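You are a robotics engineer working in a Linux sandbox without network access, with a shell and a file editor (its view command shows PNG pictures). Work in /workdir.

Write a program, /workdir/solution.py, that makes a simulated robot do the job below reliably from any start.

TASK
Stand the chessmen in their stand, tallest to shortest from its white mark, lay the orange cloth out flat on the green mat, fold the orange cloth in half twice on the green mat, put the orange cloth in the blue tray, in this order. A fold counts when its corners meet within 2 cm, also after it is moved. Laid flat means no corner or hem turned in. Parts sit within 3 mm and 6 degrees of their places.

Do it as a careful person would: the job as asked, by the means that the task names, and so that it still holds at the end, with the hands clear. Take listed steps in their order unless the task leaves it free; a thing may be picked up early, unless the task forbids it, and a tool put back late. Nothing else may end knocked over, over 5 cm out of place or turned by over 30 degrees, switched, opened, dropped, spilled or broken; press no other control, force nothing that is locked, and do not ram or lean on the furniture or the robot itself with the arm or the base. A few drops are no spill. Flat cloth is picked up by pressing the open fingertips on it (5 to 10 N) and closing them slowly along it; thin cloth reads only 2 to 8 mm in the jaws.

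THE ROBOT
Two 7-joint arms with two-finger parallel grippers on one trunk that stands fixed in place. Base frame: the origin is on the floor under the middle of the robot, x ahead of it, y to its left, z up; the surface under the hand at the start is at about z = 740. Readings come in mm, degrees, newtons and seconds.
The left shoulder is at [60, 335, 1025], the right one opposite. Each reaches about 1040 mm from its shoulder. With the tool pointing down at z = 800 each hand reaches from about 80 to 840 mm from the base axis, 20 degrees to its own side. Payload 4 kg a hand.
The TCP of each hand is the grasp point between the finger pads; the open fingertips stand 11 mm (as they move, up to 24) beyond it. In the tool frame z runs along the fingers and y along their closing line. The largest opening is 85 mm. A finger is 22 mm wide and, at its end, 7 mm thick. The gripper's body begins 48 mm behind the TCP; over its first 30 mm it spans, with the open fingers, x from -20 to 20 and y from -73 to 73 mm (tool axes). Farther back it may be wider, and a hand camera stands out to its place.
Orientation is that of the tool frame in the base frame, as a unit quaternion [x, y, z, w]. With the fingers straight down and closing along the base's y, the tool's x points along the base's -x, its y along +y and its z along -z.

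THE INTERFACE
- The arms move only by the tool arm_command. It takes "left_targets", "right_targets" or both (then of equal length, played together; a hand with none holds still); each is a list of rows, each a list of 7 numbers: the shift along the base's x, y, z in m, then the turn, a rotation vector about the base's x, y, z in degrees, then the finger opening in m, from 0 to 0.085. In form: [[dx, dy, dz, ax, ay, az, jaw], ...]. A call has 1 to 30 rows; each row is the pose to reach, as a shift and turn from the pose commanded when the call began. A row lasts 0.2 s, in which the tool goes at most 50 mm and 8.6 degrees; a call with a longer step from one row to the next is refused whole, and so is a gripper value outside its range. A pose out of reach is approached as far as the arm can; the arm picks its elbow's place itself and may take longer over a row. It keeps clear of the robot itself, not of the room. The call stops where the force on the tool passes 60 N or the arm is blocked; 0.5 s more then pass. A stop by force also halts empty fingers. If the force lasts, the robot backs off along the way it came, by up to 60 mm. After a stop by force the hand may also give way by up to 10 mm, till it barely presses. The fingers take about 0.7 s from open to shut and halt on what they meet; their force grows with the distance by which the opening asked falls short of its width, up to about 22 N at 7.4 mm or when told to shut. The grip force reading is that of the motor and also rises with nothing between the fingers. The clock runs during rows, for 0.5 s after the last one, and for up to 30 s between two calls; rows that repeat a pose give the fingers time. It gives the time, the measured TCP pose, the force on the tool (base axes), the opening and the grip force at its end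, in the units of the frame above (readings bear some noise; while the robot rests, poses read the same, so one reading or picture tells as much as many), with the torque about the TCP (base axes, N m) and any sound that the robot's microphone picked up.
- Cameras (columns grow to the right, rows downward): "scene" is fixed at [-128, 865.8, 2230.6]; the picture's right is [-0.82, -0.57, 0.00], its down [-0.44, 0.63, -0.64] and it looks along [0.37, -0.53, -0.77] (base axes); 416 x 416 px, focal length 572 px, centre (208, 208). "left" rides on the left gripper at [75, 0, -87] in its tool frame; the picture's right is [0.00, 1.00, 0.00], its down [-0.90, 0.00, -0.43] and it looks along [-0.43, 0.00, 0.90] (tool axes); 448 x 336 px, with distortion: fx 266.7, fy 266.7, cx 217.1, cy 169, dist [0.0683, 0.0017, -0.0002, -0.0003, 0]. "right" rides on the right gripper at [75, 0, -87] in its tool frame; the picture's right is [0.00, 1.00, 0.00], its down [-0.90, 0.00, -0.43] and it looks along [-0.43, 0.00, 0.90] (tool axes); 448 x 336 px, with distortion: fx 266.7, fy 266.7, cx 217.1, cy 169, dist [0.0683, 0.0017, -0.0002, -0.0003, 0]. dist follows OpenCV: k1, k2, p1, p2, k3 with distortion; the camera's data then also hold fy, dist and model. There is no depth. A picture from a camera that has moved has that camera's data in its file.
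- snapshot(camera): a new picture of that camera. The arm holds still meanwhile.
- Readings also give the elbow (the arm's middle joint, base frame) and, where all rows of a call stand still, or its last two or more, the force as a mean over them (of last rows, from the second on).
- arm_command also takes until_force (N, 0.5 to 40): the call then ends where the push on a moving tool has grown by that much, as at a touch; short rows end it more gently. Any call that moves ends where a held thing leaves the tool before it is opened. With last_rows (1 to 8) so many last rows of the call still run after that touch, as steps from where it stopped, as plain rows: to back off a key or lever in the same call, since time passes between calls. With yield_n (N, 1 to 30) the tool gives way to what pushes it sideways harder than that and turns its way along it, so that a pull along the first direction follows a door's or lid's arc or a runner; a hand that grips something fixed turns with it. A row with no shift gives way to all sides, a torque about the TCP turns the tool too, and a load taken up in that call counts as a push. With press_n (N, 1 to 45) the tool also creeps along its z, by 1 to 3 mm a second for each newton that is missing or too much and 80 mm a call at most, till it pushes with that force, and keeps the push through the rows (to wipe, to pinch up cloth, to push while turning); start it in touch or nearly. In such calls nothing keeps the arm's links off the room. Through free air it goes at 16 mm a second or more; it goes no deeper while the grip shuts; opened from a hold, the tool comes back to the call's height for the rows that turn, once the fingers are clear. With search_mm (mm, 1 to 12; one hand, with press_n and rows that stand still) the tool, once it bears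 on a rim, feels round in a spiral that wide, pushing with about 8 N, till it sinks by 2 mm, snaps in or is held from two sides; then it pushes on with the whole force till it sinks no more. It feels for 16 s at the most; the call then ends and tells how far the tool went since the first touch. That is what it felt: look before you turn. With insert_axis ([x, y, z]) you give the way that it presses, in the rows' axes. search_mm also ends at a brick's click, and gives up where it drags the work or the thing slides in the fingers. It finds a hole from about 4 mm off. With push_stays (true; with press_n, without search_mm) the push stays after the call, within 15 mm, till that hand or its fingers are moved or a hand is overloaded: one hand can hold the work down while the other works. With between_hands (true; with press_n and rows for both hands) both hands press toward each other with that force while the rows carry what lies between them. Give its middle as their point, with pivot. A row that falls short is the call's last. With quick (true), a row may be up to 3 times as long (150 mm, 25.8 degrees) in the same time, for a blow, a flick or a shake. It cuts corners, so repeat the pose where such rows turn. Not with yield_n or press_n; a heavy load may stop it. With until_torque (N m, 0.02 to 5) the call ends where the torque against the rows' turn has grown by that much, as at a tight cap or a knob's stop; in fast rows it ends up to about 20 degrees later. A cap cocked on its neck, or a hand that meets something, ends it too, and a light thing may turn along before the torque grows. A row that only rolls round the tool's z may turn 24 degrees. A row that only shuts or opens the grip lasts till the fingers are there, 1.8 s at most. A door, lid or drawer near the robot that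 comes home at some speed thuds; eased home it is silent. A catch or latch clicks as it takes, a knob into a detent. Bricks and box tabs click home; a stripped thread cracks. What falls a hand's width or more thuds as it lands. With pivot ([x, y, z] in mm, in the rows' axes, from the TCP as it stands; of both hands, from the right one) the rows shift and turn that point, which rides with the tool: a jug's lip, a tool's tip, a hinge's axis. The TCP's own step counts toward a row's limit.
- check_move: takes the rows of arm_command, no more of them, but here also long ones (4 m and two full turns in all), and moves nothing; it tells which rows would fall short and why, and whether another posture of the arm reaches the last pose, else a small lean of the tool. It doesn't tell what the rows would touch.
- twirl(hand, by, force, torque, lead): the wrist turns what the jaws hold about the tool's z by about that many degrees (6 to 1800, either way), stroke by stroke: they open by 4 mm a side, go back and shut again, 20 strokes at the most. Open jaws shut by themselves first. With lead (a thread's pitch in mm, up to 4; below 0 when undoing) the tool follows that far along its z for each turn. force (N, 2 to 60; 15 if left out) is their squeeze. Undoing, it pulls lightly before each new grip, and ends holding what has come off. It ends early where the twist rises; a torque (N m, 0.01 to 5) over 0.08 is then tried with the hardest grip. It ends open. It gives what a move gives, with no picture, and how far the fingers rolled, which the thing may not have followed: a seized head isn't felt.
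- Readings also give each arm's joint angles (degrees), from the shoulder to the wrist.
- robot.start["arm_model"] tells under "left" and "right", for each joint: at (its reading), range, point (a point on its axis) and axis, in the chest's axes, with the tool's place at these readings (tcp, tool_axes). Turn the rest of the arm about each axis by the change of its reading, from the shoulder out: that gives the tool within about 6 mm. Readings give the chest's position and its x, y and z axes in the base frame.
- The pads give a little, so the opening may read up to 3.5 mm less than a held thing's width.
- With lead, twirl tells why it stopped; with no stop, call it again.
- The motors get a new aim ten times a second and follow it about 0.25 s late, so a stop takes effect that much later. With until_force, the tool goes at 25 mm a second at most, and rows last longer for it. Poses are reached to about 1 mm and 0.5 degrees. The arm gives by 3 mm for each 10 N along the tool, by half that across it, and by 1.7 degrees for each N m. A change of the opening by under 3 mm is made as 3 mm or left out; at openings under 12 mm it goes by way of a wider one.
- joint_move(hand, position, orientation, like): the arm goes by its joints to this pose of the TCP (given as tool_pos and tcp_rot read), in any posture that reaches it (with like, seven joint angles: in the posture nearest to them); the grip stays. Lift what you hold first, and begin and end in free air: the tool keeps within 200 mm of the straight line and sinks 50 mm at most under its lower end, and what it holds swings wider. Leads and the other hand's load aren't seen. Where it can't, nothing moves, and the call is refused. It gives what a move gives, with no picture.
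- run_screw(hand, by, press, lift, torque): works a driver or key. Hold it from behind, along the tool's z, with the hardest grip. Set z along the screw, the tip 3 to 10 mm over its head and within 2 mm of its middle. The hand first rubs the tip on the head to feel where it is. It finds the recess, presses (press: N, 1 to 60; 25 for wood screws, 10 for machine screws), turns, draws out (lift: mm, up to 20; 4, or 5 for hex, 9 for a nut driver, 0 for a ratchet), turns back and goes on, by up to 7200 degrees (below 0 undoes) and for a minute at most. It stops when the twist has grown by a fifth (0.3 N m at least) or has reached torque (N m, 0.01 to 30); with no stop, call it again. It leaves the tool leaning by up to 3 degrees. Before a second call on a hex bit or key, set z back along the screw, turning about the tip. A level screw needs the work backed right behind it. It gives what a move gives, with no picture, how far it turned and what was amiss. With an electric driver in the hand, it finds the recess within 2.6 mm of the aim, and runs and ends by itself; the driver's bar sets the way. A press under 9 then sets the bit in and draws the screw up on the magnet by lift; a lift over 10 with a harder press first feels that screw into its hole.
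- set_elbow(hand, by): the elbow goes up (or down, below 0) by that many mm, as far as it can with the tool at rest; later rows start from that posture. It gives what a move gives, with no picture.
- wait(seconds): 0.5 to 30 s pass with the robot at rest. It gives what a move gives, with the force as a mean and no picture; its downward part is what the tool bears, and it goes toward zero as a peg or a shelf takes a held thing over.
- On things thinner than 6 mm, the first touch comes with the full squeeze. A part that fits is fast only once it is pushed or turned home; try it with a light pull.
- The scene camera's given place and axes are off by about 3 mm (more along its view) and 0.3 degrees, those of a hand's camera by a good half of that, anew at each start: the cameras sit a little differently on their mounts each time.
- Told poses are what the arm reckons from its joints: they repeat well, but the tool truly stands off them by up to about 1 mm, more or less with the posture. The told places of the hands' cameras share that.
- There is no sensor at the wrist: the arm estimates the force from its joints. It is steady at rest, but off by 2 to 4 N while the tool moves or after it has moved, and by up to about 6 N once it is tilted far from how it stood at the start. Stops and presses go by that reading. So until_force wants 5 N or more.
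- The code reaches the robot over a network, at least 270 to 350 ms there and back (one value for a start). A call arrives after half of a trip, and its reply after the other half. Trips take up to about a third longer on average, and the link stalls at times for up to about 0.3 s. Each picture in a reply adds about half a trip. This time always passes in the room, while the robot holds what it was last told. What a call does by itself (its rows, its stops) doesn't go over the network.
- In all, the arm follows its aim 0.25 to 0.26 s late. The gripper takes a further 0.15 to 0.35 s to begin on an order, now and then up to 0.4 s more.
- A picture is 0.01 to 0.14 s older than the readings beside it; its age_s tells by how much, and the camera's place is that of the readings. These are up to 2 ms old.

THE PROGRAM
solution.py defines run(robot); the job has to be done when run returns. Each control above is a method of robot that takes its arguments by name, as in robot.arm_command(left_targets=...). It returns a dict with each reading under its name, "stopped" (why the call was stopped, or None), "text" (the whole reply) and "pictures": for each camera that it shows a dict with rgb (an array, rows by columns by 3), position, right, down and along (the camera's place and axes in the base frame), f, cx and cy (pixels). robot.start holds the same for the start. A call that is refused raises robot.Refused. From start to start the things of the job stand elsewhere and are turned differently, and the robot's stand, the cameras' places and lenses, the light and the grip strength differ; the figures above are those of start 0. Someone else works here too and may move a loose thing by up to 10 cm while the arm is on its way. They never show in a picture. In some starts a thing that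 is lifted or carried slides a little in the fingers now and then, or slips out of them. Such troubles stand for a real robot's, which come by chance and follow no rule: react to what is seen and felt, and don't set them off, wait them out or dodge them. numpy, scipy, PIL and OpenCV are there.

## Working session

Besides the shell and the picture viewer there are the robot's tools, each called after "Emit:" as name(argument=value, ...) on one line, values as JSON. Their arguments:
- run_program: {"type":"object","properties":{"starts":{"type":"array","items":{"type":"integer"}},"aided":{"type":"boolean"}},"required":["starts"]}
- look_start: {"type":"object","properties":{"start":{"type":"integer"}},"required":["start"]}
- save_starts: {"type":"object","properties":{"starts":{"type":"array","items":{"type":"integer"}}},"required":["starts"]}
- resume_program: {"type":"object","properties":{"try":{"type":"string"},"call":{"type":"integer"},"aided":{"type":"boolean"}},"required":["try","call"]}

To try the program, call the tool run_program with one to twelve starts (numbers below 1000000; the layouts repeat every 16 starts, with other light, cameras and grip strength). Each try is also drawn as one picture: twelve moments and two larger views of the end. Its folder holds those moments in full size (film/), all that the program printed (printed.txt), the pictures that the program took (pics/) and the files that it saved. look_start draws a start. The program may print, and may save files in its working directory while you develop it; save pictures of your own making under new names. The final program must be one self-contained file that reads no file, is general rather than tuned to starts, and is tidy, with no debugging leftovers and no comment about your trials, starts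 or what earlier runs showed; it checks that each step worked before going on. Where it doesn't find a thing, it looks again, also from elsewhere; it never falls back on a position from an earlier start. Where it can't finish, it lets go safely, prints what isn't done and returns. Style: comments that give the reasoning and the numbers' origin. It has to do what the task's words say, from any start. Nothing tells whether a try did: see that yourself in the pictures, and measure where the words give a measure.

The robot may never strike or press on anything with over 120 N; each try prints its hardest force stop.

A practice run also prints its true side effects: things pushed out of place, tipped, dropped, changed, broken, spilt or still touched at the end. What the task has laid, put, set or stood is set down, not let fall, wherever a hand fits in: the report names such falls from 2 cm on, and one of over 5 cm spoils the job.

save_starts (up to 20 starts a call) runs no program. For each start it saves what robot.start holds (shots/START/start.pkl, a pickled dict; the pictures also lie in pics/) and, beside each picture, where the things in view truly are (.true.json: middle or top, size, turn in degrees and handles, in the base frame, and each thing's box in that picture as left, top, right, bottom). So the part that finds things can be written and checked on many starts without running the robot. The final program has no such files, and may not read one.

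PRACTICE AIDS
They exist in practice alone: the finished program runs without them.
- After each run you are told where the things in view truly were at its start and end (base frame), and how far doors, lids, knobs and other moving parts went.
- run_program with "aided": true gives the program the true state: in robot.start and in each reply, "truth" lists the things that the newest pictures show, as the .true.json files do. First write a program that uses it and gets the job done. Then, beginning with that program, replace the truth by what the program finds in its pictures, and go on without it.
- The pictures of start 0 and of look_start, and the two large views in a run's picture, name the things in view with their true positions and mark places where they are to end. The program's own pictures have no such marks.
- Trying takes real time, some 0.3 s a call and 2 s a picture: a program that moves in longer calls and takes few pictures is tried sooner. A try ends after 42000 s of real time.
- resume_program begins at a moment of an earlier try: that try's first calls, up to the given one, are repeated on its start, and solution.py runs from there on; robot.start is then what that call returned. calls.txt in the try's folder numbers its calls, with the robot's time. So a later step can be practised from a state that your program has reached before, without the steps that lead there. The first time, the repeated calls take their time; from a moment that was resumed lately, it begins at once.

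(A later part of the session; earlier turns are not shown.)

```bash
cd /workdir && cat dev/parts/85_fold.py dev/parts/90_run.py dev/parts/run.py dev/parts/dbg2.py dev/parts/e15.py dev/lib.py
```

```text
# ---- Steps 3 and 4: the folds, and the way into the tray

class Folding:
    """For each fold, both hands lift the cloth by its middle line, so that the halves hang alike, and lay it down
    with that crease ahead. The first crease ends far from the robot, the second on the right."""
    HALF = CLOTH_SIDE / 2
    # The way down: how far before its end, the fingertips' height, and the wrists' forward lean. 132 mm hang below
    # the fingers. The hems brush the mat first, which turns both halves back; the lean lays the crease flat.
    DESCENT = ((185.0, 138.0), (145.0, 119.0), (100.0, 90.0), (60.0, 52.0), (30.0, 26.0), (0.0, 12.0))
    GAP = 16.0                              # between corners in a picture: the task's 20 mm, less what that may miss
    JAW = 46.0
    AWAY = {"left": 22.0, "right": 0.0}     # 140 mm apart, the hands' bodies clear each other if one leans away so far

    def __init__(self, work):
        self.work, self.at = work, work.at

    def look_at(self, frame):
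        self.at.go_home("left")
        cloth = self.work.scan("right", frame.middle - (105.0, 170.0), frame.middle + (95.0, 170.0))
        if cloth.cut_off:
            raise LookAgain("the cloth isn't where it was laid")
        return Folded(cloth, frame.turn)

    def plan(self, hand, xy, camera_way, jaw):
        """As plan_touch, for hands whose leans are set so that they clear each other."""
        pose, cost = self.work.plan_touch(hand, xy, camera_way, jaw, {0: 0.0}, self.at.home(OTHER[hand]))
        LOG("plan", hand, xy, cost)
        if cost > 15.0:
            raise LookAgain("there is no room for the hand")
        return pose

    def drape(self, poses, ends, way, leans):
        """Lifts the pinched middle line and lays it, going that way, till the fingertips are at those ends."""
        work = self.work
        held = {hand: self.at.pose(hand) for hand in HANDS}
        work.carry({hand: [in_reach(hand, pose.with_tips(pose.tips[:2], MAT_TOP + height)) for height in (70.0, 150.0)]
                    for hand, pose in held.items()}, step=25.0, rest=1)
        TT(work, "UP", "right")  # DEBUG
        ways = {hand: [in_reach(hand, pose.but(lean=pose.lean + way * lean, jaw=0.0)
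                                .with_tips(ends[hand] - way * back, MAT_TOP + height))
                       for (back, height), lean in zip(self.DESCENT, leans)] for hand, pose in poses.items()}
        work.carry({hand: way[:1] for hand, way in ways.items()}, step=20.0, rest=3)
        work.carry({hand: way[1:] for hand, way in ways.items()}, step=20.0, rest=1)
        TT(work, "DOWN", "right")  # DEBUG
        # The fingers open just enough, and draw back along themselves.
        self.at.shift({hand: [(*self.at.pose(hand).axes[:, 2] * -back, 22.0) for back in (0, 0, 0, 10, 25, 40, 70)]
                       for hand in HANDS})
        TT(work, "LET GO", "right")  # DEBUG

    def part_hands(self):
        """Up and apart, with the hands' lean kept."""
        poses = {hand: self.at.pose(hand) for hand in HANDS}
        self.work.go({hand: [in_reach(hand, pose.but(by=(0.0, 110.0 * (hand == "left"), 120.0)))]
                      for hand, pose in poses.items()})

    def once(self, flat):
        work, mat = self.work, self.at.mat
        edges = dict(zip(HANDS, (flat.tips[:2].mean(axis=0), flat.tips[2:].mean(axis=0))))
        line, span = unit(edges["left"] - edges["right"]), norm(edges["left"] - edges["right"]) - 2 * Outline.HOLD
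        poses = {hand: self.plan(hand, edges[hand] - SIDE[hand] * line * Outline.HOLD, SIDE[hand] * line, work.PINCH_JAW)
                 for hand in HANDS}
        work.hover(poses)
        work.pinch(poses)
        # On the mat's near half, the second fold is in both hands' reach and clear of the leaflet.
        frame = Frame(mat.out((-45.0, -7.0)), mat.turn)
        turned = {hand: pose.but(yaw=pose.yaw + mat.turn + 90.0 - heading(line), lean=(0.0, 0.0))
                  for hand, pose in poses.items()}
        self.drape(turned, {hand: frame.out((65.0, SIDE[hand] * span / 2)) for hand in HANDS}, toward(mat.turn),
                   (0.0, 5.0, 20.0, 35.0, 45.0, 45.0))
        return self.check_half(frame)

    def check_half(self, frame):
        half = self.look_at(frame)
        self.judge(half, (-1, 1), (-1, -1))  # DEBUG
        if not half.is_plain((self.HALF, CLOTH_SIDE)) or max(half.gap(-1, 1), half.gap(-1, -1)) > self.GAP:
            raise LookAgain("the first fold isn't neat")
        return half

    def judge(self, folded, *which):  # DEBUG
        for x, y in which:  # DEBUG
            corner = folded.corner(x, y)  # DEBUG
            try: top = folded.cloth.top_corner(corner, 40.0)  # DEBUG
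            except LookAgain: top = None  # DEBUG
            LOG("JUDGE", corner.tip, top, folded.size, folded.frame.turn, TC(self.at))  # DEBUG

    def gather(self, hand, lift):
        """Shuts the pressed fingers as in a pinch, and lifts them so far; gives the opening."""
        self.at.shift({hand: [(0, 0, 0, jaw) for jaw in [*np.arange(14.0, self.at.jaw[hand] - 4.0, 12.0)[::-1], 0.0, 0.0, 0.0]]},
                      press_n=7.0)
        STATE(self.work, "pinch", hand)
        self.at.shift({hand: [(0, 0, z, 0.0) for z in (3.0, 3.0, lift / 2, lift, lift)]})
        return self.at.width(hand)

    def heels(self, way):
        """The middle between the left pads' rear edges (a pad is 22 mm wide), facing that way."""
        return Frame(self.at.pose("left").tips[:2] - way * 11.0, heading(way))

    def edge_ahead(self, way):
        """How far before those heels the cloth begins, seen just inside the fingers. In the hand's shadow only the
        ratio of red to green tells cloth from mat."""
        picture, ahead = self.at.look("left"), np.arange(-14.0, 45.0, 0.25)
        places = np.stack(np.meshgrid(ahead, (-16.0, -13.0, 13.0, 16.0), MAT_TOP + 0.5), axis=-1)[:, :, 0]
        ratio, = picture.sample(self.heels(way).out(places), (picture.soft[..., 0] + 5.0) / (picture.soft[..., 1] + 5.0))
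        LOG("GAPS", (ratio < 1.3).cumprod(axis=1).sum(axis=1) * 0.25 - 14, self.heels(way).middle, self.at.pose("left").tips[2])
        return ahead[0] + 0.25 * np.median((ratio < 1.3).cumprod(axis=1).sum(axis=1))

    def take_lower_hem(self, hem, way, lean):
        """A pinch takes the top layer only, and the lower one would fall open. So the pads slide up to the hem on
        their heels: their raised toes pass over the lower layer and push the top one back. Then they pinch the lower
        one, which bears the top one like a saddle. Tells whether they hold it."""
        work, at = self.work, self.at
        upright = self.plan("left", hem, -way, self.JAW)
        pose = upright.but(lean=-way * lean).with_tips(hem - way * 16.0, MAT_TOP)
        work.hover({"left": pose})
        work.press({"left": pose}, 6.0)
        floor, gap = at.pose("left").tips[2], self.edge_ahead(way)
        for _ in range(3):
            # A layer of 2.4 mm meets the sloping pads 16 mm before their heels; they go 3 mm farther.
            count = max(int((gap - 13.0) / 2.0), 1)
            at.shift({"left": [(*way * (gap - 13.0) * min(row / count, 1.0), 0.0, self.JAW) for row in range(1, count + 3)]},
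                     press_n=5.0)
            gap = self.edge_ahead(way)
            if gap < 16.5:
                break
        else:
            return False
        # Upright about the toes, which must not lift: the top layer would spring back under them.
        middle = self.heels(way).out((11.0, 0.0))
        at.play({"left": [at.pose("left")] + [upright.but(lean=-way * lean * part).with_tips(middle + way * on, floor + rise)
                                              for part, on, rise in [(0.6, 0.7, 0.8), (0.25, 1.4, 1.4)] + [(0, 2.0, 1.6)] * 3]})
        at.shift({"left": [(0, 0, 0, self.JAW)] * 3}, press_n=7.0)
        self.edge_ahead(way)  # DEBUG
        width = self.gather("left", 6.0)
        TT(work, "PINCHED H", "left")  # DEBUG
        return width > 1.6

    def take_crease(self, pose, way):
        """Pinches both layers at the first crease: doubled, they read 3 to 5 mm, and the top one alone 2 mm."""
        self.work.hover({"right": pose})
        self.at.shoot("right")  # DEBUG
        self.work.press({"right": pose}, 7.0)
        self.at.shoot("right")  # DEBUG
        width = self.gather("right", 20.0)
        TT(self.work, "PINCHED C", "right")  # DEBUG
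        if width < 1.4:
            raise LookAgain("the first crease wasn't taken")

    def twice(self, half):
        work, mat = self.work, self.at.mat
        way = toward(half.frame.turn)
        hem, crease = (half.edge((half.corner(x, 1).tip + half.corner(x, -1).tip) / 2, -x * way, self.JAW / 2 + 9.0)
                       for x in (-1, 1))
        self.at.go_home("right")
        if not self.take_lower_hem(hem + across(way) * 3.0, way, 8.5):
            raise LookAgain("the lower layer's hem wasn't taken")
        left = self.at.pose("left")
        left = left.but(lean=-way * self.AWAY["left"]).with_tips(left.tips[:2], MAT_TOP + 6.0)
        work.carry({"left": [left]})
        right = self.plan("right", crease - way * 3.0, way, 68.0)
        self.take_crease(right, way)
        # Both hands reach best about 60 mm right of the robot's middle; the packet has to end on the mat.
        now = mat.within(crease)[1]
        move = mat.out((-30.0, np.clip(now - crease[1] - 60.0, -100.0, -10.0) - now)) - mat.middle
        # The right hand has gathered 10 mm more of each half, so it ends that much sooner.
        ends = {hand: self.at.pose(hand).tips[:2] + move + across(way) * 10.0 * (hand == "right") for hand in HANDS}
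        self.drape({"left": left.but(lean=-way * 8.0), "right": right.but(lean=way * 9.0)}, ends, -across(way), (45.0,) * 6)
        self.part_hands()
        packet = self.look_at(Frame(half.frame.out((0.0, 65.0)) + move, half.frame.turn))
        self.judge(packet, (-1, 1))  # DEBUG
        if not packet.is_plain(self.HALF) or packet.gap(-1, 1) > self.GAP:
            raise LookAgain("the second fold isn't neat")
        return packet

    def find_tray(self):
        for turn in range(3):
            near = [(*self.work.tray.middle + (-40.0, 0.0), 0.0)] if self.work.tray and not turn else None
            tray = find_flat(self.at.survey("right", turn, near), blue, TRAY_RIM - 5.0, TRAY_SIZE)
            if tray is not None:
                self.work.tray = tray
                return tray
        raise GiveUp("the blue tray isn't in view")

    def bite(self, packet):
        """Takes all four layers at both ends of the second crease. The hands lean away from the packet as far as
        they reach, so that the lower fingers slide under its rounded edge like ramps."""
        work, way, jaw = self.work, toward(packet.frame.turn), 38.0
        along, depth = packet.frame.within(packet.cloth.points).T
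        ends = np.percentile(along[depth < depth.min() + 35.0], (2.0, 98.0)) + (14.0, -14.0)
        inward, poses = across(way), {}
        for hand, end in zip(HANDS, ends):
            edge, outward = packet.edge(packet.frame.out((end, 0.0)), inward, 11.0), -SIDE[hand] * way
            pose = self.plan(hand, edge, outward, jaw).but(lean=outward * 10.0 - inward * 45.0)
            pose = in_reach(hand, pose.with_tips(edge, MAT_TOP), inward)
            # The lower finger is 7 mm thick, and starts 10 mm before the edge.
            tilt = math.radians(-pose.lean @ inward)
            poses[hand] = pose.with_tips(edge + inward * (jaw / 2 * math.cos(tilt) - 10.0), MAT_TOP + 7.0 * math.sin(tilt) + 0.3)
            LOG("bite", hand, edge, pose.lean)
        self.at.go_home(*HANDS)
        work.go({hand: [in_reach(hand, pose.but(lean=(pose.lean[0], 0.0), by=(0.0, 150.0 * SIDE[hand], 170.0)))]
                 for hand, pose in poses.items()})
        work.hover(poses)
        work.go({hand: [pose.but(by=UP * 10.0), pose] for hand, pose in poses.items()}, step=15.0, rest=2)
        work.go({hand: [pose.but(by=(*inward * 23.0, 0.0))] for hand, pose in poses.items()}, step=4.0, rest=2)
        self.at.shift({hand: [(0, 0, 0, jaw) for jaw in (26.0, 14.0, 0.0, 0.0, 0.0)] for hand in HANDS})
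        TT(work, "PINCHED3", "right")  # DEBUG
        return self.at.width("left") > 3.0 and self.at.width("right") > 1.5

    def tow(self, packet, tray):
        """Draws the packet over the tray's rim with its crease raised. Its open side trails on the ground, which
        keeps the layers together. The hands keep their places on it, so it ends in the tray's middle."""
        work, held = self.work, {hand: self.at.pose(hand) for hand in HANDS}

        def carry(stations, **options):
            ways = {hand: [] for hand in HANDS}
            for frame, back, height, lean in stations:
                way = toward(frame.turn)
                for hand, pose in held.items():
                    turned = pose.but(yaw=pose.yaw + frame.turn - packet.turn, lean=-way * self.AWAY[hand] - across(way) * lean)
                    xy = frame.out(packet.within(pose.tips) + (0.0, back))
                    turned = in_reach(hand, turned.with_tips(xy, MAT_TOP + height), across(way))
                    # A hand that has to lean over the packet rolls the crease on, by 0.3 mm to the degree.
                    ways[hand].append(turned.but(by=(*across(way) * 0.3 * (turned.lean @ across(way) + lean), 0.0)))
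            work.carry(ways, **options)

        # Each station: a frame, how far short of it the packet is, the fingertips' height and the wrists' lean.
        carry([(packet, 8.0, 45.0, 25.0), (packet, 15.0, 80.0, 15.0), (tray, 210.0, 80.0, 10.0)], step=15.0)
        TT(work, "STAGE3", "right")  # DEBUG
        carry([(tray, 100.0, 80.0, 20.0), (tray, 54.0, 68.0, 20.0), (tray, 22.0, 42.0, 20.0), (tray, -8.0, 14.0, 20.0)],
              step=12.0, rest=1)
        TT(work, "DOWN3", "right")  # DEBUG
        LOG("leans", self.at.pose("left").lean, self.at.pose("right").lean)
        back = -across(toward(tray.turn))
        self.at.shift({hand: [(*back * on, z, 24.0) for on, z in [(0, 0)] * 3 + [(3, 8), (8, 20), (12, 40), (12, 70)]]
                       for hand in HANDS})
        TT(work, "LET GO3", "right")  # DEBUG
        self.part_hands()

    def pack(self, packet):
        tray = self.find_tray()
        LOG("tray", tray.middle, tray.turn)
        if not self.bite(packet):
            raise LookAgain("the packet isn't in the fingers")
        self.tow(packet.frame, tray)
        packet = self.look_at(tray)
        self.judge(packet, (-1, 1))  # DEBUG
        inside = tray.within(packet.cloth.points)  # DEBUG
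        LOG("IN TRAY", inside.min(axis=0), inside.max(axis=0), packet.frame.turn - tray.turn)
        if not (packet.lies_on(blue) and packet.is_plain(self.HALF) and packet.gap(-1, 1) <= self.GAP):
            raise LookAgain("the cloth doesn't lie folded in the tray")


# ---- The job

STEPS = ("stand the chessmen in their stand", "lay the cloth out flat", "fold the cloth twice",
         "put the cloth in the tray")


def do_cloth(work, done):
    """A fold that isn't neat can't be mended, so the cloth is then laid out anew."""
    folding = Folding(work)
    for _ in range(8):
        try:
            flat = Spreading(work).run()
            LOG("FLAT", work.at.read["clock"])
            done.add(STEPS[1])
            packet = folding.twice(folding.once(flat))
            done.add(STEPS[2])
            folding.pack(packet)
            done.add(STEPS[3])
            return
        except LookAgain as why:
            LOG("FOLD FAILED", why, work.at.read["clock"])
            done.difference_update(STEPS[1:])
            work.put_down()
    raise GiveUp("the folds don't come out neat")


def run(robot):
    at, done = Station(robot), set()
    try:
        at.get_bearings()
        chess = Chess(at)
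        chess.run()
        LOG("CHESS", at.read["clock"])
        do_cloth(ClothWork(at, chess.obstacles()), done)
        # The row has to hold at the end too.
        at.go_home("right")
        chess.run()
        done.add(STEPS[0])
    except GiveUp as why:
        print("Gave up:", why)
    at.go_home(*HANDS)
    missing = [step for step in STEPS if step not in done]
    print("Not done: " + "; ".join(missing) if missing else "All done.")
    LOG("END", at.read["clock"])
LIMIT=1700
_scan=ClothWork.scan
def _s(self,*a):
    if self.at.read['clock']>LIMIT: raise GiveUp('time')
    return _scan(self,*a)
ClothWork.scan=_s

import re,pickle
np.set_printoptions(precision=1,suppress=True,linewidth=250)
LOGF=open('log.txt','w')
def fmt(v):
    if isinstance(v,(float,np.floating)): return '%.2f'%v
    if isinstance(v,(list,tuple)): return '['+' '.join(fmt(x) for x in v)+']'
    return re.sub(r'\s+',' ',str(v)).replace('[ ','[')
def LOG(*a): print(*[fmt(x) for x in a],file=LOGF,flush=True)
def NOTES(r):
    for l in r['text'].split('\n'):
        if not l.startswith(('left_','right_','chest','clock','taken')) and 'joints allow' not in l and 'as much as was asked' not in l: LOG('    >',l[:200])
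def TRUE(a,tag,name,*v):
    r=a.read; h='left'
    t=[(np.array(x['centre']),x['tilt'] if 'brass' in x['name'] else x['yaw']) for x in r.get('truth',[]) if ('brass' in x['name'] and name in x['name']) or 'stand' in x['name']]
    LOG(tag,name,'t%.0f'%r['clock'],np.array(r[h+'_tool_pos']),'w%s'%r[h+'_width'],*v,'|',t)
    NOTES(r)
def TCLOTH(a):
    t=[x for x in a.read.get('truth',[]) if 'cloth' in x['name']]
    return t[0] if t else None
def STATE(w,tag,*hands):
    r=w.at.read; c=TCLOTH(w.at)
    LOG('  ',tag,'t%.0f'%r['clock'],*[x for h in hands for x in (h[0],np.array(r[h+'_tool_pos']).round().astype(int),'y%.0f l%.0f'%(w.at.pose(h).yaw,norm(w.at.pose(h).lean)),'F',np.array(r[h+'_wrist_force']),'w%s'%r[h+'_width'])])
    NOTES(r)
NMAP=[0]
def MAP(w,m,tag,pictures=None):
    c=TCLOTH(w.at); cs=m.corners(); NMAP[0]+=1
    a=np.ascontiguousarray(m.rgb.copy())
    px=lambda p:tuple(int(round(v)) for v in (np.array(p[:2])-m.grid.low)[::-1])
    for k in cs:
        if k.score>0.3:
            for h in k.hems: cv2.line(a,px(k.tip),px(k.tip+h*22),(0,255,0) if k.free else (0,255,255),1)
            cv2.putText(a,'%.2f'%k.score,px(k.tip+[-4,4]),0,0.45,(255,255,255),1)
    T=np.array(c['own_corners']) if c else None
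    for t in (T if c else []): cv2.circle(a,px(t),4,(255,0,255),1)
    cv2.putText(a,'%d %s t%.0f o%.2f'%(NMAP[0],tag,w.at.read['clock'],m.openness),(3,a.shape[0]-6),0,0.5,(255,255,0),1)
    cv2.imwrite('map_%03d_%s.jpg'%(NMAP[0],tag),np.clip(a,0,255).astype(np.uint8)[...,::-1],[1,90])
    if pictures: pickle.dump(dict(pics=[dict(p.__dict__,rgb=np.float16(p.rgb),soft=None,brass=None,free=np.uint8(p.free)) for p in pictures],low=m.grid.low,shape=m.cloth.shape,truth=c,mat=w.at.mat.middle),open('map_%03d_%s.pkl'%(NMAP[0],tag),'wb'))
    LOG('MAP',NMAP[0],tag,'t%.0f'%w.at.read['clock'],'open',m.openness,[(k.tip.round().astype(int),k.score,'F' if k.free else '', ('e%.0f'%np.linalg.norm(T[:,:2]-k.tip,axis=1).min()) if c else '') for k in cs[:5]],'|',c and (T.round().astype(int),c['top_z'],c['lies_open']))
def TC(a,ref=None):
    c=TCLOTH(a)
    if not c: return None
    T=np.array(c['own_corners']); D=np.linalg.norm(T[:,None,:2]-T[None,:,:2],axis=-1)
    return (T.round().astype(int),"top",c["top_z"],"max",D.max(),"pairs",np.sort(D,1)[:,1].max())+(((T-T[np.argmin(T[:,2])]).round().astype(int),) if D.max()<60 else ())
def setup(robot):
    at=Station(robot); at.gains={h:np.array([1.15,1.2,1.25]) for h in HANDS}
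    at.shoot('scene'); T=at.read['truth']
    get=lambda n,k:[t for t in T if n in t['name'] and k in t]
    mat=get('green mat','top')[0]['top'][:2]
    at.mat=Frame(mat,0.0); at.leaflet=Frame((mat[0]+178,mat[1]+300),0.0)
    pts=[leaflet_points(at.leaflet)]
    for t in get('stand','centre'):
        pts.append(Frame(t['centre'][:2],t['yaw']).out(np.moveaxis(np.mgrid[-130:131:10,-26:27:13,760:761],0,-1).reshape(-1,3)))
    for t in get('brass','centre'):
        pts.append(np.array([[t['centre'][0]+a,t['centre'][1]+b,z] for a in(-10,10) for b in(-10,10) for z in np.arange(760,2*t['centre'][2]-752,10)]))
    w=ClothWork(at,np.concatenate([p for p in pts if len(p)]))
    tr=get('tray','centre'); w.tray=Frame(tr[0]['centre'][:2],wrap(tr[0]['yaw'],90.0)) if tr else Frame((mat[0]-60,mat[1]-340),0.0)
    LOG('setup',mat,w.tray.middle,w.tray.turn,len(w.fixed))
    at.go_home('left')
    at.move('right',in_reach('right',Pose((mat[0]-80,mat[1]-120,1040),0,jaw=at.jaw['right'])))
    at.gains={h:white_balance([at.shoot('right')]) for h in HANDS}
    return at,w
def TT(w,tag,hand=None):
    at=w.at; hand=hand or min(HANDS,key=lambda h:at.pose(h).p[2])
    at.shoot(hand); c=TCLOTH(at)
    if c is None: at.shoot('scene')
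    LOG(tag,'c%d'%CALLS(at),at.width('left'),at.width('right'),TC(at))
def CALLS(at): return round(at.read['clock'])
def run(robot):
    at,w=setup(robot)
    def corners():
        at.shoot('scene'); return np.array(TCLOTH(at)['own_corners'])
    def show(tag):
        T=corners(); LOG(tag,'t%.0f'%at.read['clock'],T.round().astype(int),TCLOTH(at)['top_z']); return T
    T=show('START'); mid=T[:,:2].mean(0)
    at.go_home(*HANDS)
    def geo(k):
        T=corners(); others=np.delete(T,k,0)[:,:2]
        opp=others[np.argmax(np.linalg.norm(others-T[k,:2],axis=1))]; inward=unit(opp-T[k,:2])
        return opp-inward*415,inward
    def hold(hand,k):
        tip,inward=geo(k)
        pose,cost=w.plan_touch(hand,tip+inward*300,inward,14.0,w.ANY_WAY); LOG('hold',cost)
        w.hover({hand:pose}); w.press({hand:pose},8)
    def sweep(hand,k,start,end,high,force,rows,jaw=14.0):
        tip,inward=geo(k)
        pose,cost=w.plan_touch(hand,tip+inward*end,across(inward),jaw,{0:0,180:0.1}); LOG('cost',cost)
        if cost>10: return
        first=pose.but(by=(*inward*(start-end),0))
        w.hover({hand:first})
        at.follow({hand:[first.but(by=UP*high)]},step=20,rest=1)
        at.follow({hand:[pose.but(by=UP*high)]},step=8,rest=1)
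        LOG('  swept',at.force(hand),at.pose(hand).tips[2])
        if force: at.shift({hand:[(0,0,0,jaw) for r in range(rows)]},press_n=force)
        show('  pressed')
        for _ in range(2):
            try: w.rise(hand); break
            except LookAgain as e: LOG(e)
        show('SWEEP k%d %d-%d h%.1f F%d n%d'%(k,start,end,high,force,rows)); at.shoot(hand)
    k=int(np.argmax(T[:,2])); j=int(np.argsort(T[:,2])[-2])
    hold('right',k)
    sweep('left',k,85,25,3.5,5,4)
    sweep('left',k,85,15,3.0,5,4)
    sweep('left',k,85,15,3.0,25,25)
    sweep('left',k,60,5,2.0,0,0)
    w.rise('right'); at.go_home(*HANDS); show('WAIT')
    hold('left',j)
    sweep('right',j,85,20,3.0,5,4)
    sweep('right',j,85,20,3.0,25,25)
    sweep('right',j,60,0,2.0,0,0)
    w.rise('left'); at.go_home('right'); w.scan_mat()
import json,glob,sys,os,pickle,re
import numpy as np, cv2
def build(*names):
    src=''.join(open(f).read() for f in sorted(glob.glob('/workdir/dev/parts/[0-9][0-9]_*.py')) if not names or os.path.basename(f)[:2] in names)
    g={'LOG':lambda *a:print(*a,end=' '),'TRUE':lambda *a:None}; exec(compile(src,'parts','exec'),g); return g
def shot(f):
    f=f.rsplit('.',1)[0] if f.endswith(('.png','.json')) else f
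    d=json.load(open(f+'.json')); d['rgb']=cv2.imread(f+'.png')[:,:,::-1].copy(); return d
def save(f,rgb): cv2.imwrite(f,np.clip(rgb,0,255).astype(np.uint8)[:,:,::-1] if rgb.ndim==3 else np.clip(rgb,0,255).astype(np.uint8))
def tile(ims,cols):
    ims=[np.dstack([i]*3) if i.ndim==2 else i for i in ims]
    H=max(i.shape[0] for i in ims); W=max(i.shape[1] for i in ims); rows=(len(ims)+cols-1)//cols
    o=np.zeros((rows*H,cols*W,3),np.float32)
    for k,i in enumerate(ims): o[k//cols*H:k//cols*H+i.shape[0],k%cols*W:k%cols*W+i.shape[1]]=i
    return o
np.set_printoptions(precision=1,suppress=True,linewidth=200)
def survey(run,G):
    out=pickle.load(open(glob.glob(f'/workdir/runs/{run}')[0]+'/survey.pkl','rb'))
    gains={h:G['white_balance']([o[2] for o in out if o[0]==h][:4]) for h in('left','right')}
    pics=[(o[0],G['Picture'](o[2],o[1],gains[o[0]])) for o in out]
    T={}
    for o in out:
        for t in o[3]: T[(t['name'],tuple(t.get('centre',t.get('top'))))]=t
    return pics,list(T.values()),gains
def up(im): return np.ascontiguousarray(im[::-1,::-1])
def draw(m,cs=None,truth=None,G=None):
    a=np.ascontiguousarray(m.rgb.copy()); b=np.dstack([m.stripe*255]*3).astype(np.float32); b[...,2]=np.maximum(b[...,2],m.cloth*90); b=np.ascontiguousarray(b)
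    px=lambda p:tuple(int(round(v)) for v in (np.array(p[:2])-m.grid.low)[::-1])
    for c in (m.corners() if cs is None else cs):
        col=(0,255,0) if c.free else (0,255,255)
        for h in c.hems: cv2.line(a,px(c.tip),px(c.tip+h*22),col,1)
        cv2.putText(a,'%.2f'%c.score,px(c.tip+[-4,4]),0,0.45,(255,255,255),1)
    for t in (truth if truth is not None else []):
        for im in(a,b): cv2.circle(im,px(t),4,(255,0,255),1)
    return a,b
def loadmap(f,G):
    d=pickle.load(open(f,'rb')); pics=[]
    for p in d['pics']:
        q=object.__new__(G['Picture']); q.__dict__.update(p); q.rgb=np.float32(q.rgb); q.free=np.float32(q.free); q.soft=cv2.GaussianBlur(q.rgb,(0,0),0.7); pics.append(q)
    return G['ClothMap'](pics,d['low'],d['low']+np.array(d['shape'])-0.01),d
def draw_outline(m,o,truth=None):
    a=np.ascontiguousarray(m.rgb.copy()*1.25)
    px=lambda p:tuple(int(round(v)) for v in (np.array(p[:2])-m.grid.low)[::-1])
    for p,n,h in zip(o.points,o.inward,o.hem):
        if not h: cv2.circle(a,px(p-n*3),1,(255,0,0),-1)
    for c in o.corners:
        for h in c.hems: cv2.line(a,px(c.tip-c.inward*4),px(c.tip-c.inward*4+h*22),(0,255,0) if c.free else (0,255,255),1)
    for t in (truth if truth is not None else []): cv2.circle(a,px(t),4,(255,0,255),1)
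    return a
```

```bash
cd /workdir && cat dev/parts/10_motion.py dev/parts/40_station.py dev/parts/25_room.py
```

```text
import math

import cv2
import numpy as np
from scipy import ndimage, optimize
from scipy.spatial.transform import Rotation

HANDS = ("left", "right")
SIDE = {"left": 1, "right": -1}             # sign of y on a hand's own side
OTHER = {"left": "right", "right": "left"}

# ---- The robot, from its description (mm, degrees, newtons)
SHOULDER = {"left": np.array([60.0, 335.0, 1025.0]), "right": np.array([60.0, -335.0, 1025.0])}
UPPER_ARM, FOREARM, WRIST_TO_TCP = 420.0, 315.0, 310.0      # lengths in the arm model
NEAREST, REACH = 258.0, 726.0               # shoulder to wrist, a little short of the elbow's two ends
CAMERA_AT = np.array([75.0, 0.0, -87.0])    # a hand's camera in its tool frame
CAMERA_AXES = np.array([[0.0, 1.0, 0.0], [-0.903, 0.0, -0.43], [-0.43, 0.0, 0.903]]).T    # its right, down, along
DOWN = np.diag([-1.0, 1.0, -1.0])           # fingers down, camera toward the robot: yaw 0
OPEN = 85.0
TABLE = 740.0
WORK_AREA = ((200.0, -640.0), (960.0, 620.0))               # what the hands reach of the table


class GiveUp(Exception):
    """A step can't be finished; the text says what isn't done."""


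def unit(v):
    v = np.asarray(v, float)
    return v / max(np.linalg.norm(v), 1e-9)


def norm(v):
    return float(np.linalg.norm(v))


def heading(v):
    return math.degrees(math.atan2(v[1], v[0]))


def toward(degrees):
    return np.array([math.cos(math.radians(degrees)), math.sin(math.radians(degrees))])


def across(v):
    """v turned a quarter to the left."""
    return np.array([-v[1], v[0]])


def wrap(degrees, period=360.0):
    return (degrees + period / 2) % period - period / 2


def tip_length(jaw):
    """How far the fingertips stand beyond the TCP: they swing on an arc from 11 mm (open) to 24."""
    return 24.0 - 60.0 + math.sqrt(60.0 ** 2 - (jaw / 2 - 5.0) ** 2)


class Pose:
    """A hand's place, yaw (not wrapped), lean (the way the wrist leans, in degrees) and opening."""

    def __init__(self, p, yaw, lean=(0.0, 0.0), jaw=OPEN):
        self.p, self.yaw = np.array(p, float), float(yaw)
        self.lean, self.jaw = np.array(lean, float), float(jaw)

    def but(self, p=None, yaw=None, lean=None, jaw=None, by=(0.0, 0.0, 0.0)):
        return Pose((self.p if p is None else np.array(p, float)) + by, self.yaw if yaw is None else yaw,
                    self.lean if lean is None else lean, self.jaw if jaw is None else jaw)

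    @property
    def axes(self):
        tip = Rotation.from_rotvec([-self.lean[1], self.lean[0], 0.0], degrees=True)
        return (tip * Rotation.from_euler("z", self.yaw, degrees=True)).as_matrix() @ DOWN

    @property
    def wrist(self):
        return self.p - self.axes[:, 2] * WRIST_TO_TCP

    @property
    def tips(self):
        """The point between the fingertips, at the height of their lowest edge (a finger is 22 mm wide)."""
        axes = self.axes
        drop = 11.0 * abs(axes[2, 0]) + self.jaw / 2 * abs(axes[2, 1])
        return self.p + axes[:, 2] * tip_length(self.jaw) - [0.0, 0.0, drop]

    def with_tips(self, xy, z):
        return self.but(by=np.array([xy[0], xy[1], z]) - self.tips)


def yaw_range(hand, xy):
    """The last joint is at its end when the camera points back along the forearm: keep 12 degrees off that.
    The elbow stands outward, which turns the forearm inward by 10 degrees or more."""
    forearm = heading(np.asarray(xy[:2]) - SHOULDER[hand][:2]) - 10.0 * SIDE[hand]
    return (forearm + 12.0, forearm + 320.0) if hand == "left" else (forearm - 320.0, forearm - 12.0)


def yaws_closing_along(hand, xy, line):
    """The one or two yaws within the last joint's range at which the fingers close along that line."""
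    low, high = yaw_range(hand, xy)
    first = low + (heading(line) - 90.0 - low) % 180.0
    return [yaw for yaw in (first, first + 180.0) if yaw <= high]


def strain(hand, pose):
    """Above 0 where a pose is out of reach (mm), or bends the wrist too far back (5 to the degree)."""
    arm = pose.wrist - SHOULDER[hand]
    length = norm(arm)
    cosine = (length ** 2 + FOREARM ** 2 - UPPER_ARM ** 2) / (2 * length * FOREARM)
    # The forearm lies below the line to the wrist by up to that angle; by half of it with the elbow outward.
    rise = math.asin(arm[2] / length) - 0.5 * math.acos(np.clip(cosine, -1.0, 1.0))
    forearm = np.append(unit(arm[:2]) * math.cos(rise), math.sin(rise))
    bend = math.degrees(math.acos(np.clip(forearm @ pose.axes[:, 2], -1.0, 1.0)))
    return max(length - REACH, NEAREST - length, 5.0 * (bend - 110.0))


def in_reach(hand, pose, line=None, most=60):
    """The pose, leaned toward the shoulder (or away, if too near) as the reach needs; the fingertips keep their place.
    With a line, it leans only along that."""
    way = unit((SHOULDER[hand] - pose.p)[:2]) * (1.0 if norm(pose.wrist - SHOULDER[hand]) > NEAREST else -1.0)
    if line is not None:
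        way = line if line @ way > 0 else -line
    tips, tried = pose.tips, []
    for angle in range(0, most + 1):
        leaned = pose.but(lean=pose.lean + way * angle).with_tips(tips[:2], tips[2])
        if strain(hand, leaned) <= 0:
            return leaned
        tried.append(leaned)
    return min(tried, key=lambda leaned: strain(hand, leaned))


class Arms:
    """Moves the hands along waypoints and keeps the newest readings."""

    def __init__(self, robot):
        self.robot = robot
        self.read = dict(robot.start)
        self.jaw = {hand: OPEN if self.width(hand) > 80 else self.width(hand) for hand in HANDS}

    def note(self, reply):
        self.read.update(reply)
        return reply["stopped"]

    def width(self, hand):
        return self.read[hand + "_width"]

    def force(self, hand):
        return np.array(self.read[hand + "_wrist_force"])

    def pose(self, hand):
        axes = Rotation.from_quat(self.read[hand + "_tcp_rot"]).as_matrix()
        up = -axes[:, 2]
        lean = unit(up[:2]) * math.degrees(math.acos(np.clip(up[2], -1.0, 1.0)))
        level = Pose((0, 0, 0), 0.0, lean).axes.T @ axes
        yaw = -heading(level[:2, 0])
        # The last joint reads 180 where the camera points back along the forearm: that unwraps the yaw.
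        forearm = heading(np.array(self.read[hand + "_tool_pos"]) - self.read[hand + "_elbow"])
        rough = forearm + SIDE[hand] * (180.0 - self.read[hand + "_joint angles"][6])
        return Pose(self.read[hand + "_tool_pos"], rough + wrap(yaw - rough), lean, self.jaw[hand])

    def spaced(self, ways, step, turn):
        """{hand: [poses]} from where the hands are through those waypoints, at most step mm and turn degrees apart."""
        poses = {hand: [self.pose(hand)] for hand in ways}
        for goals in zip(*ways.values()):
            pairs = [(poses[hand][-1], goal) for hand, goal in zip(ways, goals)]
            count = max(math.ceil(max(norm(b.p - a.p) / step, 1e-6,
                                      math.hypot(b.yaw - a.yaw, norm(b.lean - a.lean)) / turn)) for a, b in pairs)
            for hand, (a, b) in zip(ways, pairs):
                poses[hand] += [Pose(a.p + (b.p - a.p) * f, a.yaw + (b.yaw - a.yaw) * f,
                                     a.lean + (b.lean - a.lean) * f, b.jaw) for f in np.arange(1, count + 1) / count]
        return poses

    def follow(self, ways, step=45.0, rest=0, **options):
        """Plays {hand: [waypoints]} together, and rests for some rows. Gives why it was stopped, or None."""
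        poses = self.spaced({hand: way + way[-1:] * rest for hand, way in ways.items()}, step, 7.5)
        # 22 rows turn by less than half a turn, so that a row's rotation vector is never ambiguous.
        for first in range(1, len(next(iter(poses.values()))), 22):
            # A hand that has fallen short in the call before gets extra rows.
            stopped = self.play(self.spaced({hand: way[first:first + 22] for hand, way in poses.items()}, 49.0, 8.0),
                                **options)
            if stopped:
                return stopped
        return None

    def play(self, ways, **options):
        """One call, a row to each pose after the first, which stands for the pose that is commanded now."""
        return self.command({hand: [[*pose.p - way[0].p,
                                     *Rotation.from_matrix(pose.axes @ way[0].axes.T).as_rotvec(degrees=True), pose.jaw]
                                    for pose in way[1:]] for hand, way in ways.items()}, **options)

    def move(self, hand, *way, **options):
        return self.follow({hand: list(way)}, **options)

    def shift(self, steps, **options):
        """Plain rows {hand: [(dx, dy, dz, opening)]} in mm from the commanded pose, which keeps a push up."""
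        return self.command({hand: [[x, y, z, 0.0, 0.0, 0.0, jaw] for x, y, z, jaw in way]
                             for hand, way in steps.items()}, **options)

    def command(self, rows, **options):
        """Sends {hand: rows in mm and degrees}. A refusal counts as a stop."""
        targets = {hand + "_targets": (np.array(way) / (1000, 1000, 1000, 1, 1, 1, 1000)).tolist()
                   for hand, way in rows.items()}
        try:
            reply = self.robot.arm_command(**targets, **options)
        except self.robot.Refused as error:
            LOG("REFUSED", error)
            return str(error)
        self.jaw.update({hand: way[-1][-1] for hand, way in rows.items()})
        return self.note(reply)


# ---- The robot at its table

class LookAgain(Exception):
    """Things aren't as they were last seen."""


class Station(Arms):
    """The arms with their cameras, and what stays put around them: the mat and the leaflet."""
    POSTURE = [-30.0, 28.0, -55.0, 95.0, 25.0, 72.0, 115.0]        # elbow outward and up; both arms read alike
    VIEWS = {"left": ((370, 300, 15), (580, 300, 15), (520, 150, 90), (520, 380, 90)),         # x, y, yaw
             "right": ((620, -300, -10), (560, -40, 0), (370, -60, 0), (370, -280, -10))}

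    def __init__(self, robot):
        super().__init__(robot)
        self.gains, self.mat, self.leaflet = {}, None, None

    def shoot(self, hand):
        reply = self.robot.snapshot(camera=hand)
        self.read["truth"] = reply.get("truth", [])  # DEBUG
        return reply["pictures"][hand]

    def look(self, hand):
        return Picture(self.shoot(hand), self.width(hand), self.gains[hand])

    def survey(self, hand, turn=0, views=None):
        """Wide views from over the hand's side of the table; each further turn takes them from other places."""
        shift = toward(100.0 * turn) * min(turn, 2) * 25.0
        shots = []
        for x, y, yaw in views or self.VIEWS[hand]:
            xy = np.array([x, y]) + shift
            pose = Pose((*xy, 1060.0), np.clip(yaw, *yaw_range(hand, xy)), jaw=self.jaw[hand])
            self.move(hand, in_reach(hand, pose))
            shots.append(self.shoot(hand))
        if hand not in self.gains:
            self.gains[hand] = white_balance(shots)
        return [Picture(shot, self.width(hand), self.gains[hand]) for shot in shots]

    def get_bearings(self):
        self.go_home(*HANDS)
        for turn in range(3):
            pictures = self.survey("right", turn)
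            self.go_home("right")
            pictures += self.survey("left", turn)
            self.mat, self.leaflet = find_flat(pictures, green, MAT_TOP, MAT_SIZE), find_leaflet(pictures)
            LOG("mat", self.mat and (self.mat.middle, self.mat.turn), "leaflet", self.leaflet and (self.leaflet.middle, self.leaflet.turn))
            if self.mat is not None:
                return
        raise GiveUp("the green mat isn't in view")

    def past_mat(self, xy):
        """How far beyond the mat's edge that is; below 0 on the mat."""
        return np.abs(self.mat.within(xy)).max(axis=-1) - MAT_SIZE / 2

    def ground(self, xy):
        return np.where(self.past_mat(xy) < 0, MAT_TOP, TABLE)

    def on_leaflet(self, xy):
        """Whether a place lies behind the leaflet's foot, where its printed chessmen would seem to be."""
        if self.leaflet is None:
            return False
        ahead, along = self.leaflet.within(xy)
        return ahead > -6.0 and abs(along) < LEAFLET_WIDTH / 2 + ahead

    def home(self, hand):
        return Pose((380.0, 420.0 * SIDE[hand], 1040.0), 50.0 * SIDE[hand], jaw=self.jaw[hand])

    def go_home(self, *hands):
        """Up and out of the way, in the posture that the yaw ranges count on."""
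        for hand in hands:
            now, home = self.pose(hand), self.home(hand)
            if norm(now.p - home.p) < 5.0 and abs(now.yaw - home.yaw) < 5.0:
                continue
            if now.p[2] < 950:
                self.move(hand, in_reach(hand, now.but(p=(*now.p[:2], 960.0))))
            try:
                self.note(self.robot.joint_move(hand=hand, position=list(home.p), like=self.POSTURE,
                                                orientation=list(Rotation.from_matrix(home.axes).as_quat())))
            except self.robot.Refused as error:
                LOG("joint_move refused", error)
                self.move(hand, home)


# ---- What else is on the table

MAT_SIZE, MAT_TOP = 356.0, TABLE + 4.0
LEAFLET_WIDTH, LEAFLET_HEIGHT, LEAFLET_SLOPE = 420.0, 265.0, 70.0


def paper(rgb):
    r, g, b = np.moveaxis(rgb, -1, 0)
    return ramp((r - b) / (r + 12), 0.025, 0.055) * ramp(b, 100, 120)       # cream: warmer than the table


def find_flat(pictures, colour, z, size):
    """The frame of a square thing of that colour and size, its first axis within 45 degrees of x; or None."""
    grid = Grid(*WORK_AREA, 6.0)
    rough, match = find_rectangle(grid.mean(pictures, colour, z), grid, (size, size), np.arange(-45.0, 45.0, 3.0))
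    if match < 0.45:
        return None
    ways = np.repeat([toward(angle) for angle in (0, 90, 180, 270)], 20, axis=0)
    edges = ways * size / 2 + ways[:, ::-1] * np.tile(np.linspace(-0.42, 0.42, 20), 4)[:, None] * size
    sides = np.array([np.column_stack([edges + ways * gap, np.full(len(edges), z)]) for gap in (-3.0, 3.0)])
    shares = [colour(picture.soft) for picture in pictures]

    def contrast(values):
        read = [p.sample(Frame(values[:2], values[2]).out(sides), share, p.free) for p, share in zip(pictures, shares)]
        return sum(((share[0] - share[1]) * free.min(axis=0)).sum() for share, free in read)

    found, _ = climb(contrast, (*rough.middle, rough.turn), (4.0, 4.0, 1.6))
    return Frame(found[:2], found[2])


def largest(mask):
    labels, count = ndimage.label(mask)
    return labels == 1 + np.argmax(np.bincount(labels.ravel(), minlength=2)[1:])


def find_leaflet(pictures):
    """The middle of the leaflet's foot, with the first axis pointing away from the robot; or None.
    The foot is a line as long as the leaflet is wide, with paper behind it and none in front."""
    grid = Grid(*WORK_AREA, 4.0)
    sheet, best = grid.mean(pictures, paper, TABLE), (None, 0.15)
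    offsets = np.moveaxis(np.mgrid[-56:57, -56:57], 0, -1) * grid.step
    for turn in range(-30, 31, 2):
        ahead, along = np.moveaxis(Frame((0, 0), turn).within(offsets), -1, 0)
        behind, before = [(np.abs(ahead - middle) <= half) & (np.abs(along) < LEAFLET_WIDTH / 2)
                          for middle, half in ((10, 5), (-22, 25))]
        match = cv2.filter2D(sheet, -1, np.float32(behind / behind.sum() - before / before.sum()),
                             borderType=cv2.BORDER_CONSTANT)
        cell = np.unravel_index(np.argmax(match), match.shape)
        if match[cell] > best[1]:
            best = (Frame(grid.place(cell), turn), match[cell])
    return best[0]


def leaflet_points(leaflet):
    if leaflet is None:
        return np.zeros((0, 3))
    rise, along = np.meshgrid(np.arange(0.0, LEAFLET_HEIGHT + 1, 13.0), np.linspace(-0.52, 0.52, 30) * LEAFLET_WIDTH)
    return leaflet.out(np.stack([rise / math.tan(math.radians(LEAFLET_SLOPE)), along, TABLE + rise], -1).reshape(-1, 3))


def clearance(pose, points):
    """The least gap between the hand and those points; below 0 where it would meet them."""
    if not len(points):
        return math.inf
    x, y, z = ((points - pose.p) @ pose.axes).T
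    back, half = tip_length(pose.jaw) - z, pose.jaw / 2
    # Half widths of the fingers, their links, the gripper's body and the wrist, going back from the fingertips.
    steps = (0.0, 25.0, 45.0, 60.0, 100.0, 130.0)
    gripper = np.array([np.abs(x) - np.interp(back, steps, (11, 11, 20, 20, 38, 50)),
                        np.abs(y) - np.interp(back, steps, (half + 8, half + 14, half + 32, half + 45, 73, 50)), -back])
    camera = np.array([np.abs(x - 60.0) - 40.0, np.abs(y) - 35.0, np.abs(z + 100.0) - 30.0])
    return min(float((np.linalg.norm(np.maximum(box, 0.0), axis=0) + np.minimum(box.max(axis=0), 0.0)).min())
               for box in (gripper, camera))
```

```bash
cd /workdir && ls runs | tail -20 && grep -h "OUTLINE\|MAP.*scan\|^lay\|slide\|FLAT\|FAILED\|LOOK" runs/116_start121/log.txt | cut -c1-260
```

```text
112_start97
112_start98
112_start99
114_start58
115_start58
116_start111
116_start112
116_start113
116_start115
116_start116
116_start117
116_start118
116_start120
116_start121
116_start122
116_start124
116_start125
117_start121
118_start121
119_start121
MAP 1 scan t317 open 0.28 [[[671 -317] 0.48  e88] [[648 -215] 0.28  e37] [[638 -204] 0.25  e39] [[647 -275] 0.17  e43]] | [[[673 -188 741] [610 -253 754] [790 -327 741] [776 -209 745]] 806.00 0.29]
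OUTLINE 0.28 [] 381
MAP 3 scan t358 open 0.17 [[[562 -4] 0.66 F e6] [[619 -38] 0.60  e29] [[560 -50] 0.50  e1] [[591 -113] 0.44  e71] [[576 -53] 0.43  e15]] | [[[563 1 761] [625 -10 747] [637 2 745] [561 -49 755]] 812.00 0.19]
MAP 5 scan t410 open 0.34 [[[516 98] 0.61  e47]] | [[[687 -117 769] [535 13 745] [470 107 745] [586 99 763]] 788.00 0.37]
MAP 6 scan t455 open 0.30 [[[540 194] 0.27  e42] [[509 184] 0.25  e54]] | [[[657 -59 745] [475 120 745] [445 162 754] [555 155 745]] 794.00 0.34]
OUTLINE 0.30 [] 584
MAP 8 scan t497 open 0.37 [] | [[[707 -113 783] [533 28 745] [423 91 745] [595 102 747]] 811.00 0.37]
MAP 9 scan t540 open 0.25 [] | [[[659 -72 745] [530 106 746] [453 126 745] [552 143 745]] 780.00 0.28]
OUTLINE 0.25 [] 719
MAP 11 scan t577 open 0.27 [[[444 107] 0.18  e43]] | [[[710 -109 786] [523 39 745] [487 102 745] [556 68 745]] 811.00 0.29]
MAP 12 scan t620 open 0.57 [[[374 72] 0.19  e51]] | [[[671 -81 745] [427 -96 745] [420 50 746] [536 110 745]] 774.00 0.60]
OUTLINE 0.57 [] 512
MAP 14 scan t664 open 0.36 [[[428 113] 0.50  e4] [[430 117] 0.26  e5]] | [[[707 -109 781] [543 64 745] [432 113 746] [513 35 746]] 806.00 0.37]
MAP 15 scan t713 open 0.68 [[[384 210] 0.99 F e3] [[428 -85] 0.92 F e5] [[499 123] 0.73  e5] [[641 -63] 0.36  e27]] | [[[658 -84 758] [504 122 756] [387 212 745] [431 -81 745]] 766.00 0.70]
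OUTLINE 0.68 [298.5 298.5] 300
lay True 258.60 [True True]
MAP 16 scan t758 open 0.92 [[[386 -118] 0.99 F e4] [[654 200] 0.99 F e3] [[373 166] 0.84 F e8] [[662 -85] 0.76 F e13]] | [[[389 -122 744] [380 161 757] [657 201 745] [650 -80 767]] 767.00 0.94]
OUTLINE 0.92 [282.7 284.4 277.9 284.4] 25
lay True 250.70 [True True]
MAP 17 scan t804 open 0.96 [[[366 -52] 0.99 F e3] [[384 241] 0.99 F e3] [[654 -77] 0.99 F e0]] | [[[654 -77 755] [648 186 768] [387 243 745] [369 -52 745]] 768.00 0.98]
OUTLINE 0.96 [294.1 289.1 416.9] 36
lay True 251.23 [True True]
MAP 18 scan t844 open 0.96 [[[353 -86] 0.99 F e2] [[649 211] 0.99 F e3] [[359 195] 0.81 F e10]] | [[[354 -87 745] [368 191 757] [652 212 745] [628 -81 767]] 767.00 1.00]
OUTLINE 0.96 [291. 280.9 418.4] 47
lay True 248.10 [True True]
MAP 19 scan t889 open 0.89 [[[644 -70] 0.91 F e2]] | [[[644 -72 757] [630 188 765] [411 238 745] [393 -56 745]] 765.00 0.92]
OUTLINE 0.89 [0.] 347
lay True 242.96 [False True]
MAP 20 scan t939 open 0.94 [[[359 211] 0.99 F e2] [[650 -74] 0.99 F e1] [[358 -72] 0.81 F e10]] | [[[651 -74 748] [368 -69 756] [361 212 746] [623 172 775]] 775.00 0.96]
OUTLINE 0.94 [283.4 291.8 407.1] 39
lay True 250.43 [True True]
MAP 21 scan t985 open 0.95 [[[368 -94] 0.99 F e2] [[651 206] 0.99 F e2]] | [[[369 -92 751] [635 -64 769] [653 206 746] [371 164 745]] 769.00 0.96]
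OUTLINE 0.95 [412.3 412.3] 95
lay True 231.27 [False True]
MAP 22 scan t1031 open 0.95 [[[366 209] 0.99 F e2] [[656 -90] 0.99 F e2] [[368 -73] 0.79 F e9]] | [[[658 -89 754] [375 -69 756] [368 209 745] [638 176 771]] 771.00 0.96]
OUTLINE 0.95 [282.8 289.2 417.1] 34
lay True 242.90 [True True]
MAP 23 scan t1072 open 0.92 [[[383 -116] 0.99 F e1] [[652 195] 0.99 F e3] [[385 -116] 0.34 F e2]] | [[[383 -115 751] [633 -60 768] [655 195 746] [376 162 745]] 768.00 0.94]
OUTLINE 0.92 [411.3 411.3] 58
lay True 252.50 [False True]
MAP 24 scan t1117 open 0.98 [[[351 199] 0.99 F e2] [[657 -84] 0.99 F e0] [[642 207] 0.90 F e16] [[363 -81] 0.39 F e12]] | [[[657 -84 750] [374 -80 756] [353 200 745] [633 193 769]] 769.00 1.00]
OUTLINE 0.98 [290.7 416.7 291. ] 0
lay False 252.69 [True True]
MAP 25 scan t1165 open 0.93 [[[365 -75] 0.99 F e2] [[609 262] 0.99 F e3] [[344 198] 0.50 F e7] [[371 226] 0.25  e42]] | [[[367 -76 747] [637 -11 766] [612 263 745] [347 192 745]] 769.00 0.95]
OUTLINE 0.93 [416.2 416.2] 16
lay False 231.74 [True False]
MAP 26 scan t1214 open 0.81 [[[610 -123] 0.99 F e2] [[380 -95] 0.59 F e51] [[403 198] 0.50  e10]] | [[[610 -125 745] [362 -47 771] [410 204 747] [619 148 769]] 774.00 0.84]
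OUTLINE 0.81 [0.] 291
lay False 252.83 [False True]
MAP 27 scan t1261 open 0.95 [[[373 -83] 0.99 F e2] [[663 -47] 0.99 F e6] [[350 192] 0.49 F e6]] | [[[375 -83 747] [657 -44 751] [638 209 745] [356 190 745]] 764.00 0.98]
OUTLINE 0.95 [292. 292.] 69
lay False 254.36 [True True]
MAP 28 scan t1307 open 0.87 [[[645 227] 0.99 F e1] [[647 -63] 0.93 F e9]] | [[[417 -73 757] [395 195 778] [646 227 750] [640 -57 765]] 778.00 0.88]
OUTLINE 0.87 [289.9 289.9] 276
lay False 253.25 [True True]
MAP 29 scan t1356 open 0.98 [[[347 207] 0.99 F e3] [[642 205] 0.99 F e5] [[646 -87] 0.99 F e1] [[354 -78] 0.84 F e4]] | [[[647 -87 751] [643 200 745] [349 209 745] [356 -75 745]] 760.00 1.00]
OUTLINE 0.98 [295.2 285.1 292.5 291.3] 0
slide left [624.6 188.4] [3.7 3.4] 0.00
slide left [364.2 190.5] [-3.6 3.5] 0.00
slide right [374.7 -66.3] [-4.4 -2.4] 0.00
slide right [630. -68.7] [3.3 -3.7] 0.00
MAP 30 scan t1414 open 0.99 [[[347 209] 0.99 F e3] [[644 206] 0.99 F e4] [[645 -88] 0.99 F e1] [[350 -76] 0.93 F e4]] | [[[645 -89 751] [644 202 745] [349 211 745] [353 -77 745]] 757.00 1.00]
OUTLINE 0.99 [296.6 285.3 295.6 293.8] 0
lay False 258.26 [True True]
MAP 31 scan t1462 open 0.97 [[[346 -83] 0.99 F e3] [[642 -83] 0.99 F e7] [[646 210] 0.99 F e3]] | [[[347 -86 745] [367 193 756] [648 212 745] [638 -77 762]] 762.00 1.00]
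OUTLINE 0.97 [419.8 296.3 292.7] 9
lay True 253.67 [True True]
MAP 32 scan t1508 open 0.94 [[[363 -94] 0.99 F e3] [[367 201] 0.99 F e4] [[650 199] 0.71 F e9] [[657 -67] 0.68 F e2]] | [[[643 205 761] [369 197 745] [365 -96 745] [656 -65 745]] 767.00 0.98]
OUTLINE 0.94 [282.6 294.6 294.2 266.7] 0
lay True 252.80 [True True]
MAP 33 scan t1553 open 0.91 [[[395 238] 0.99 F e2] [[658 -74] 0.99 F e4] [[370 -54] 0.93 F e8]] | [[[397 239 745] [639 191 769] [661 -77 745] [372 -47 762]] 769.00 0.94]
OUTLINE 0.91 [293.9 288.6 408.4] 36
lay True 242.00 [True True]
MAP 34 scan t1599 open 0.94 [[[383 -118] 0.99 F e4] [[642 206] 0.99 F e3] [[655 -69] 0.62 F e2] [[358 174] 0.56 F e9]] | [[[644 205 749] [364 168 745] [385 -121 745] [654 -67 745]] 761.00 0.96]
OUTLINE 0.94 [414.4 277. 274.9] 12
lay True 251.20 [False True]
MAP 35 scan t1645 open 0.95 [[[397 244] 0.99 F e3] [[659 -80] 0.99 F e2] [[666 217] 0.36 F e23]] | [[[400 245 745] [665 194 767] [660 -82 749] [384 -33 771]] 771.00 0.97]
OUTLINE 0.95 [416.9 416.9] 17
lay True 235.66 [False True]
MAP 36 scan t1695 open 0.95 [[[373 225] 0.99 F e4] [[658 -80] 0.99 F e2] [[654 194] 0.45 F e4] [[370 -60] 0.32 F e8]] | [[[376 222 754] [370 -53 745] [660 -82 745] [654 190 745]] 762.00 0.99]
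OUTLINE 0.95 [417.8 417.8] 24
lay True 236.06 [True False]
```

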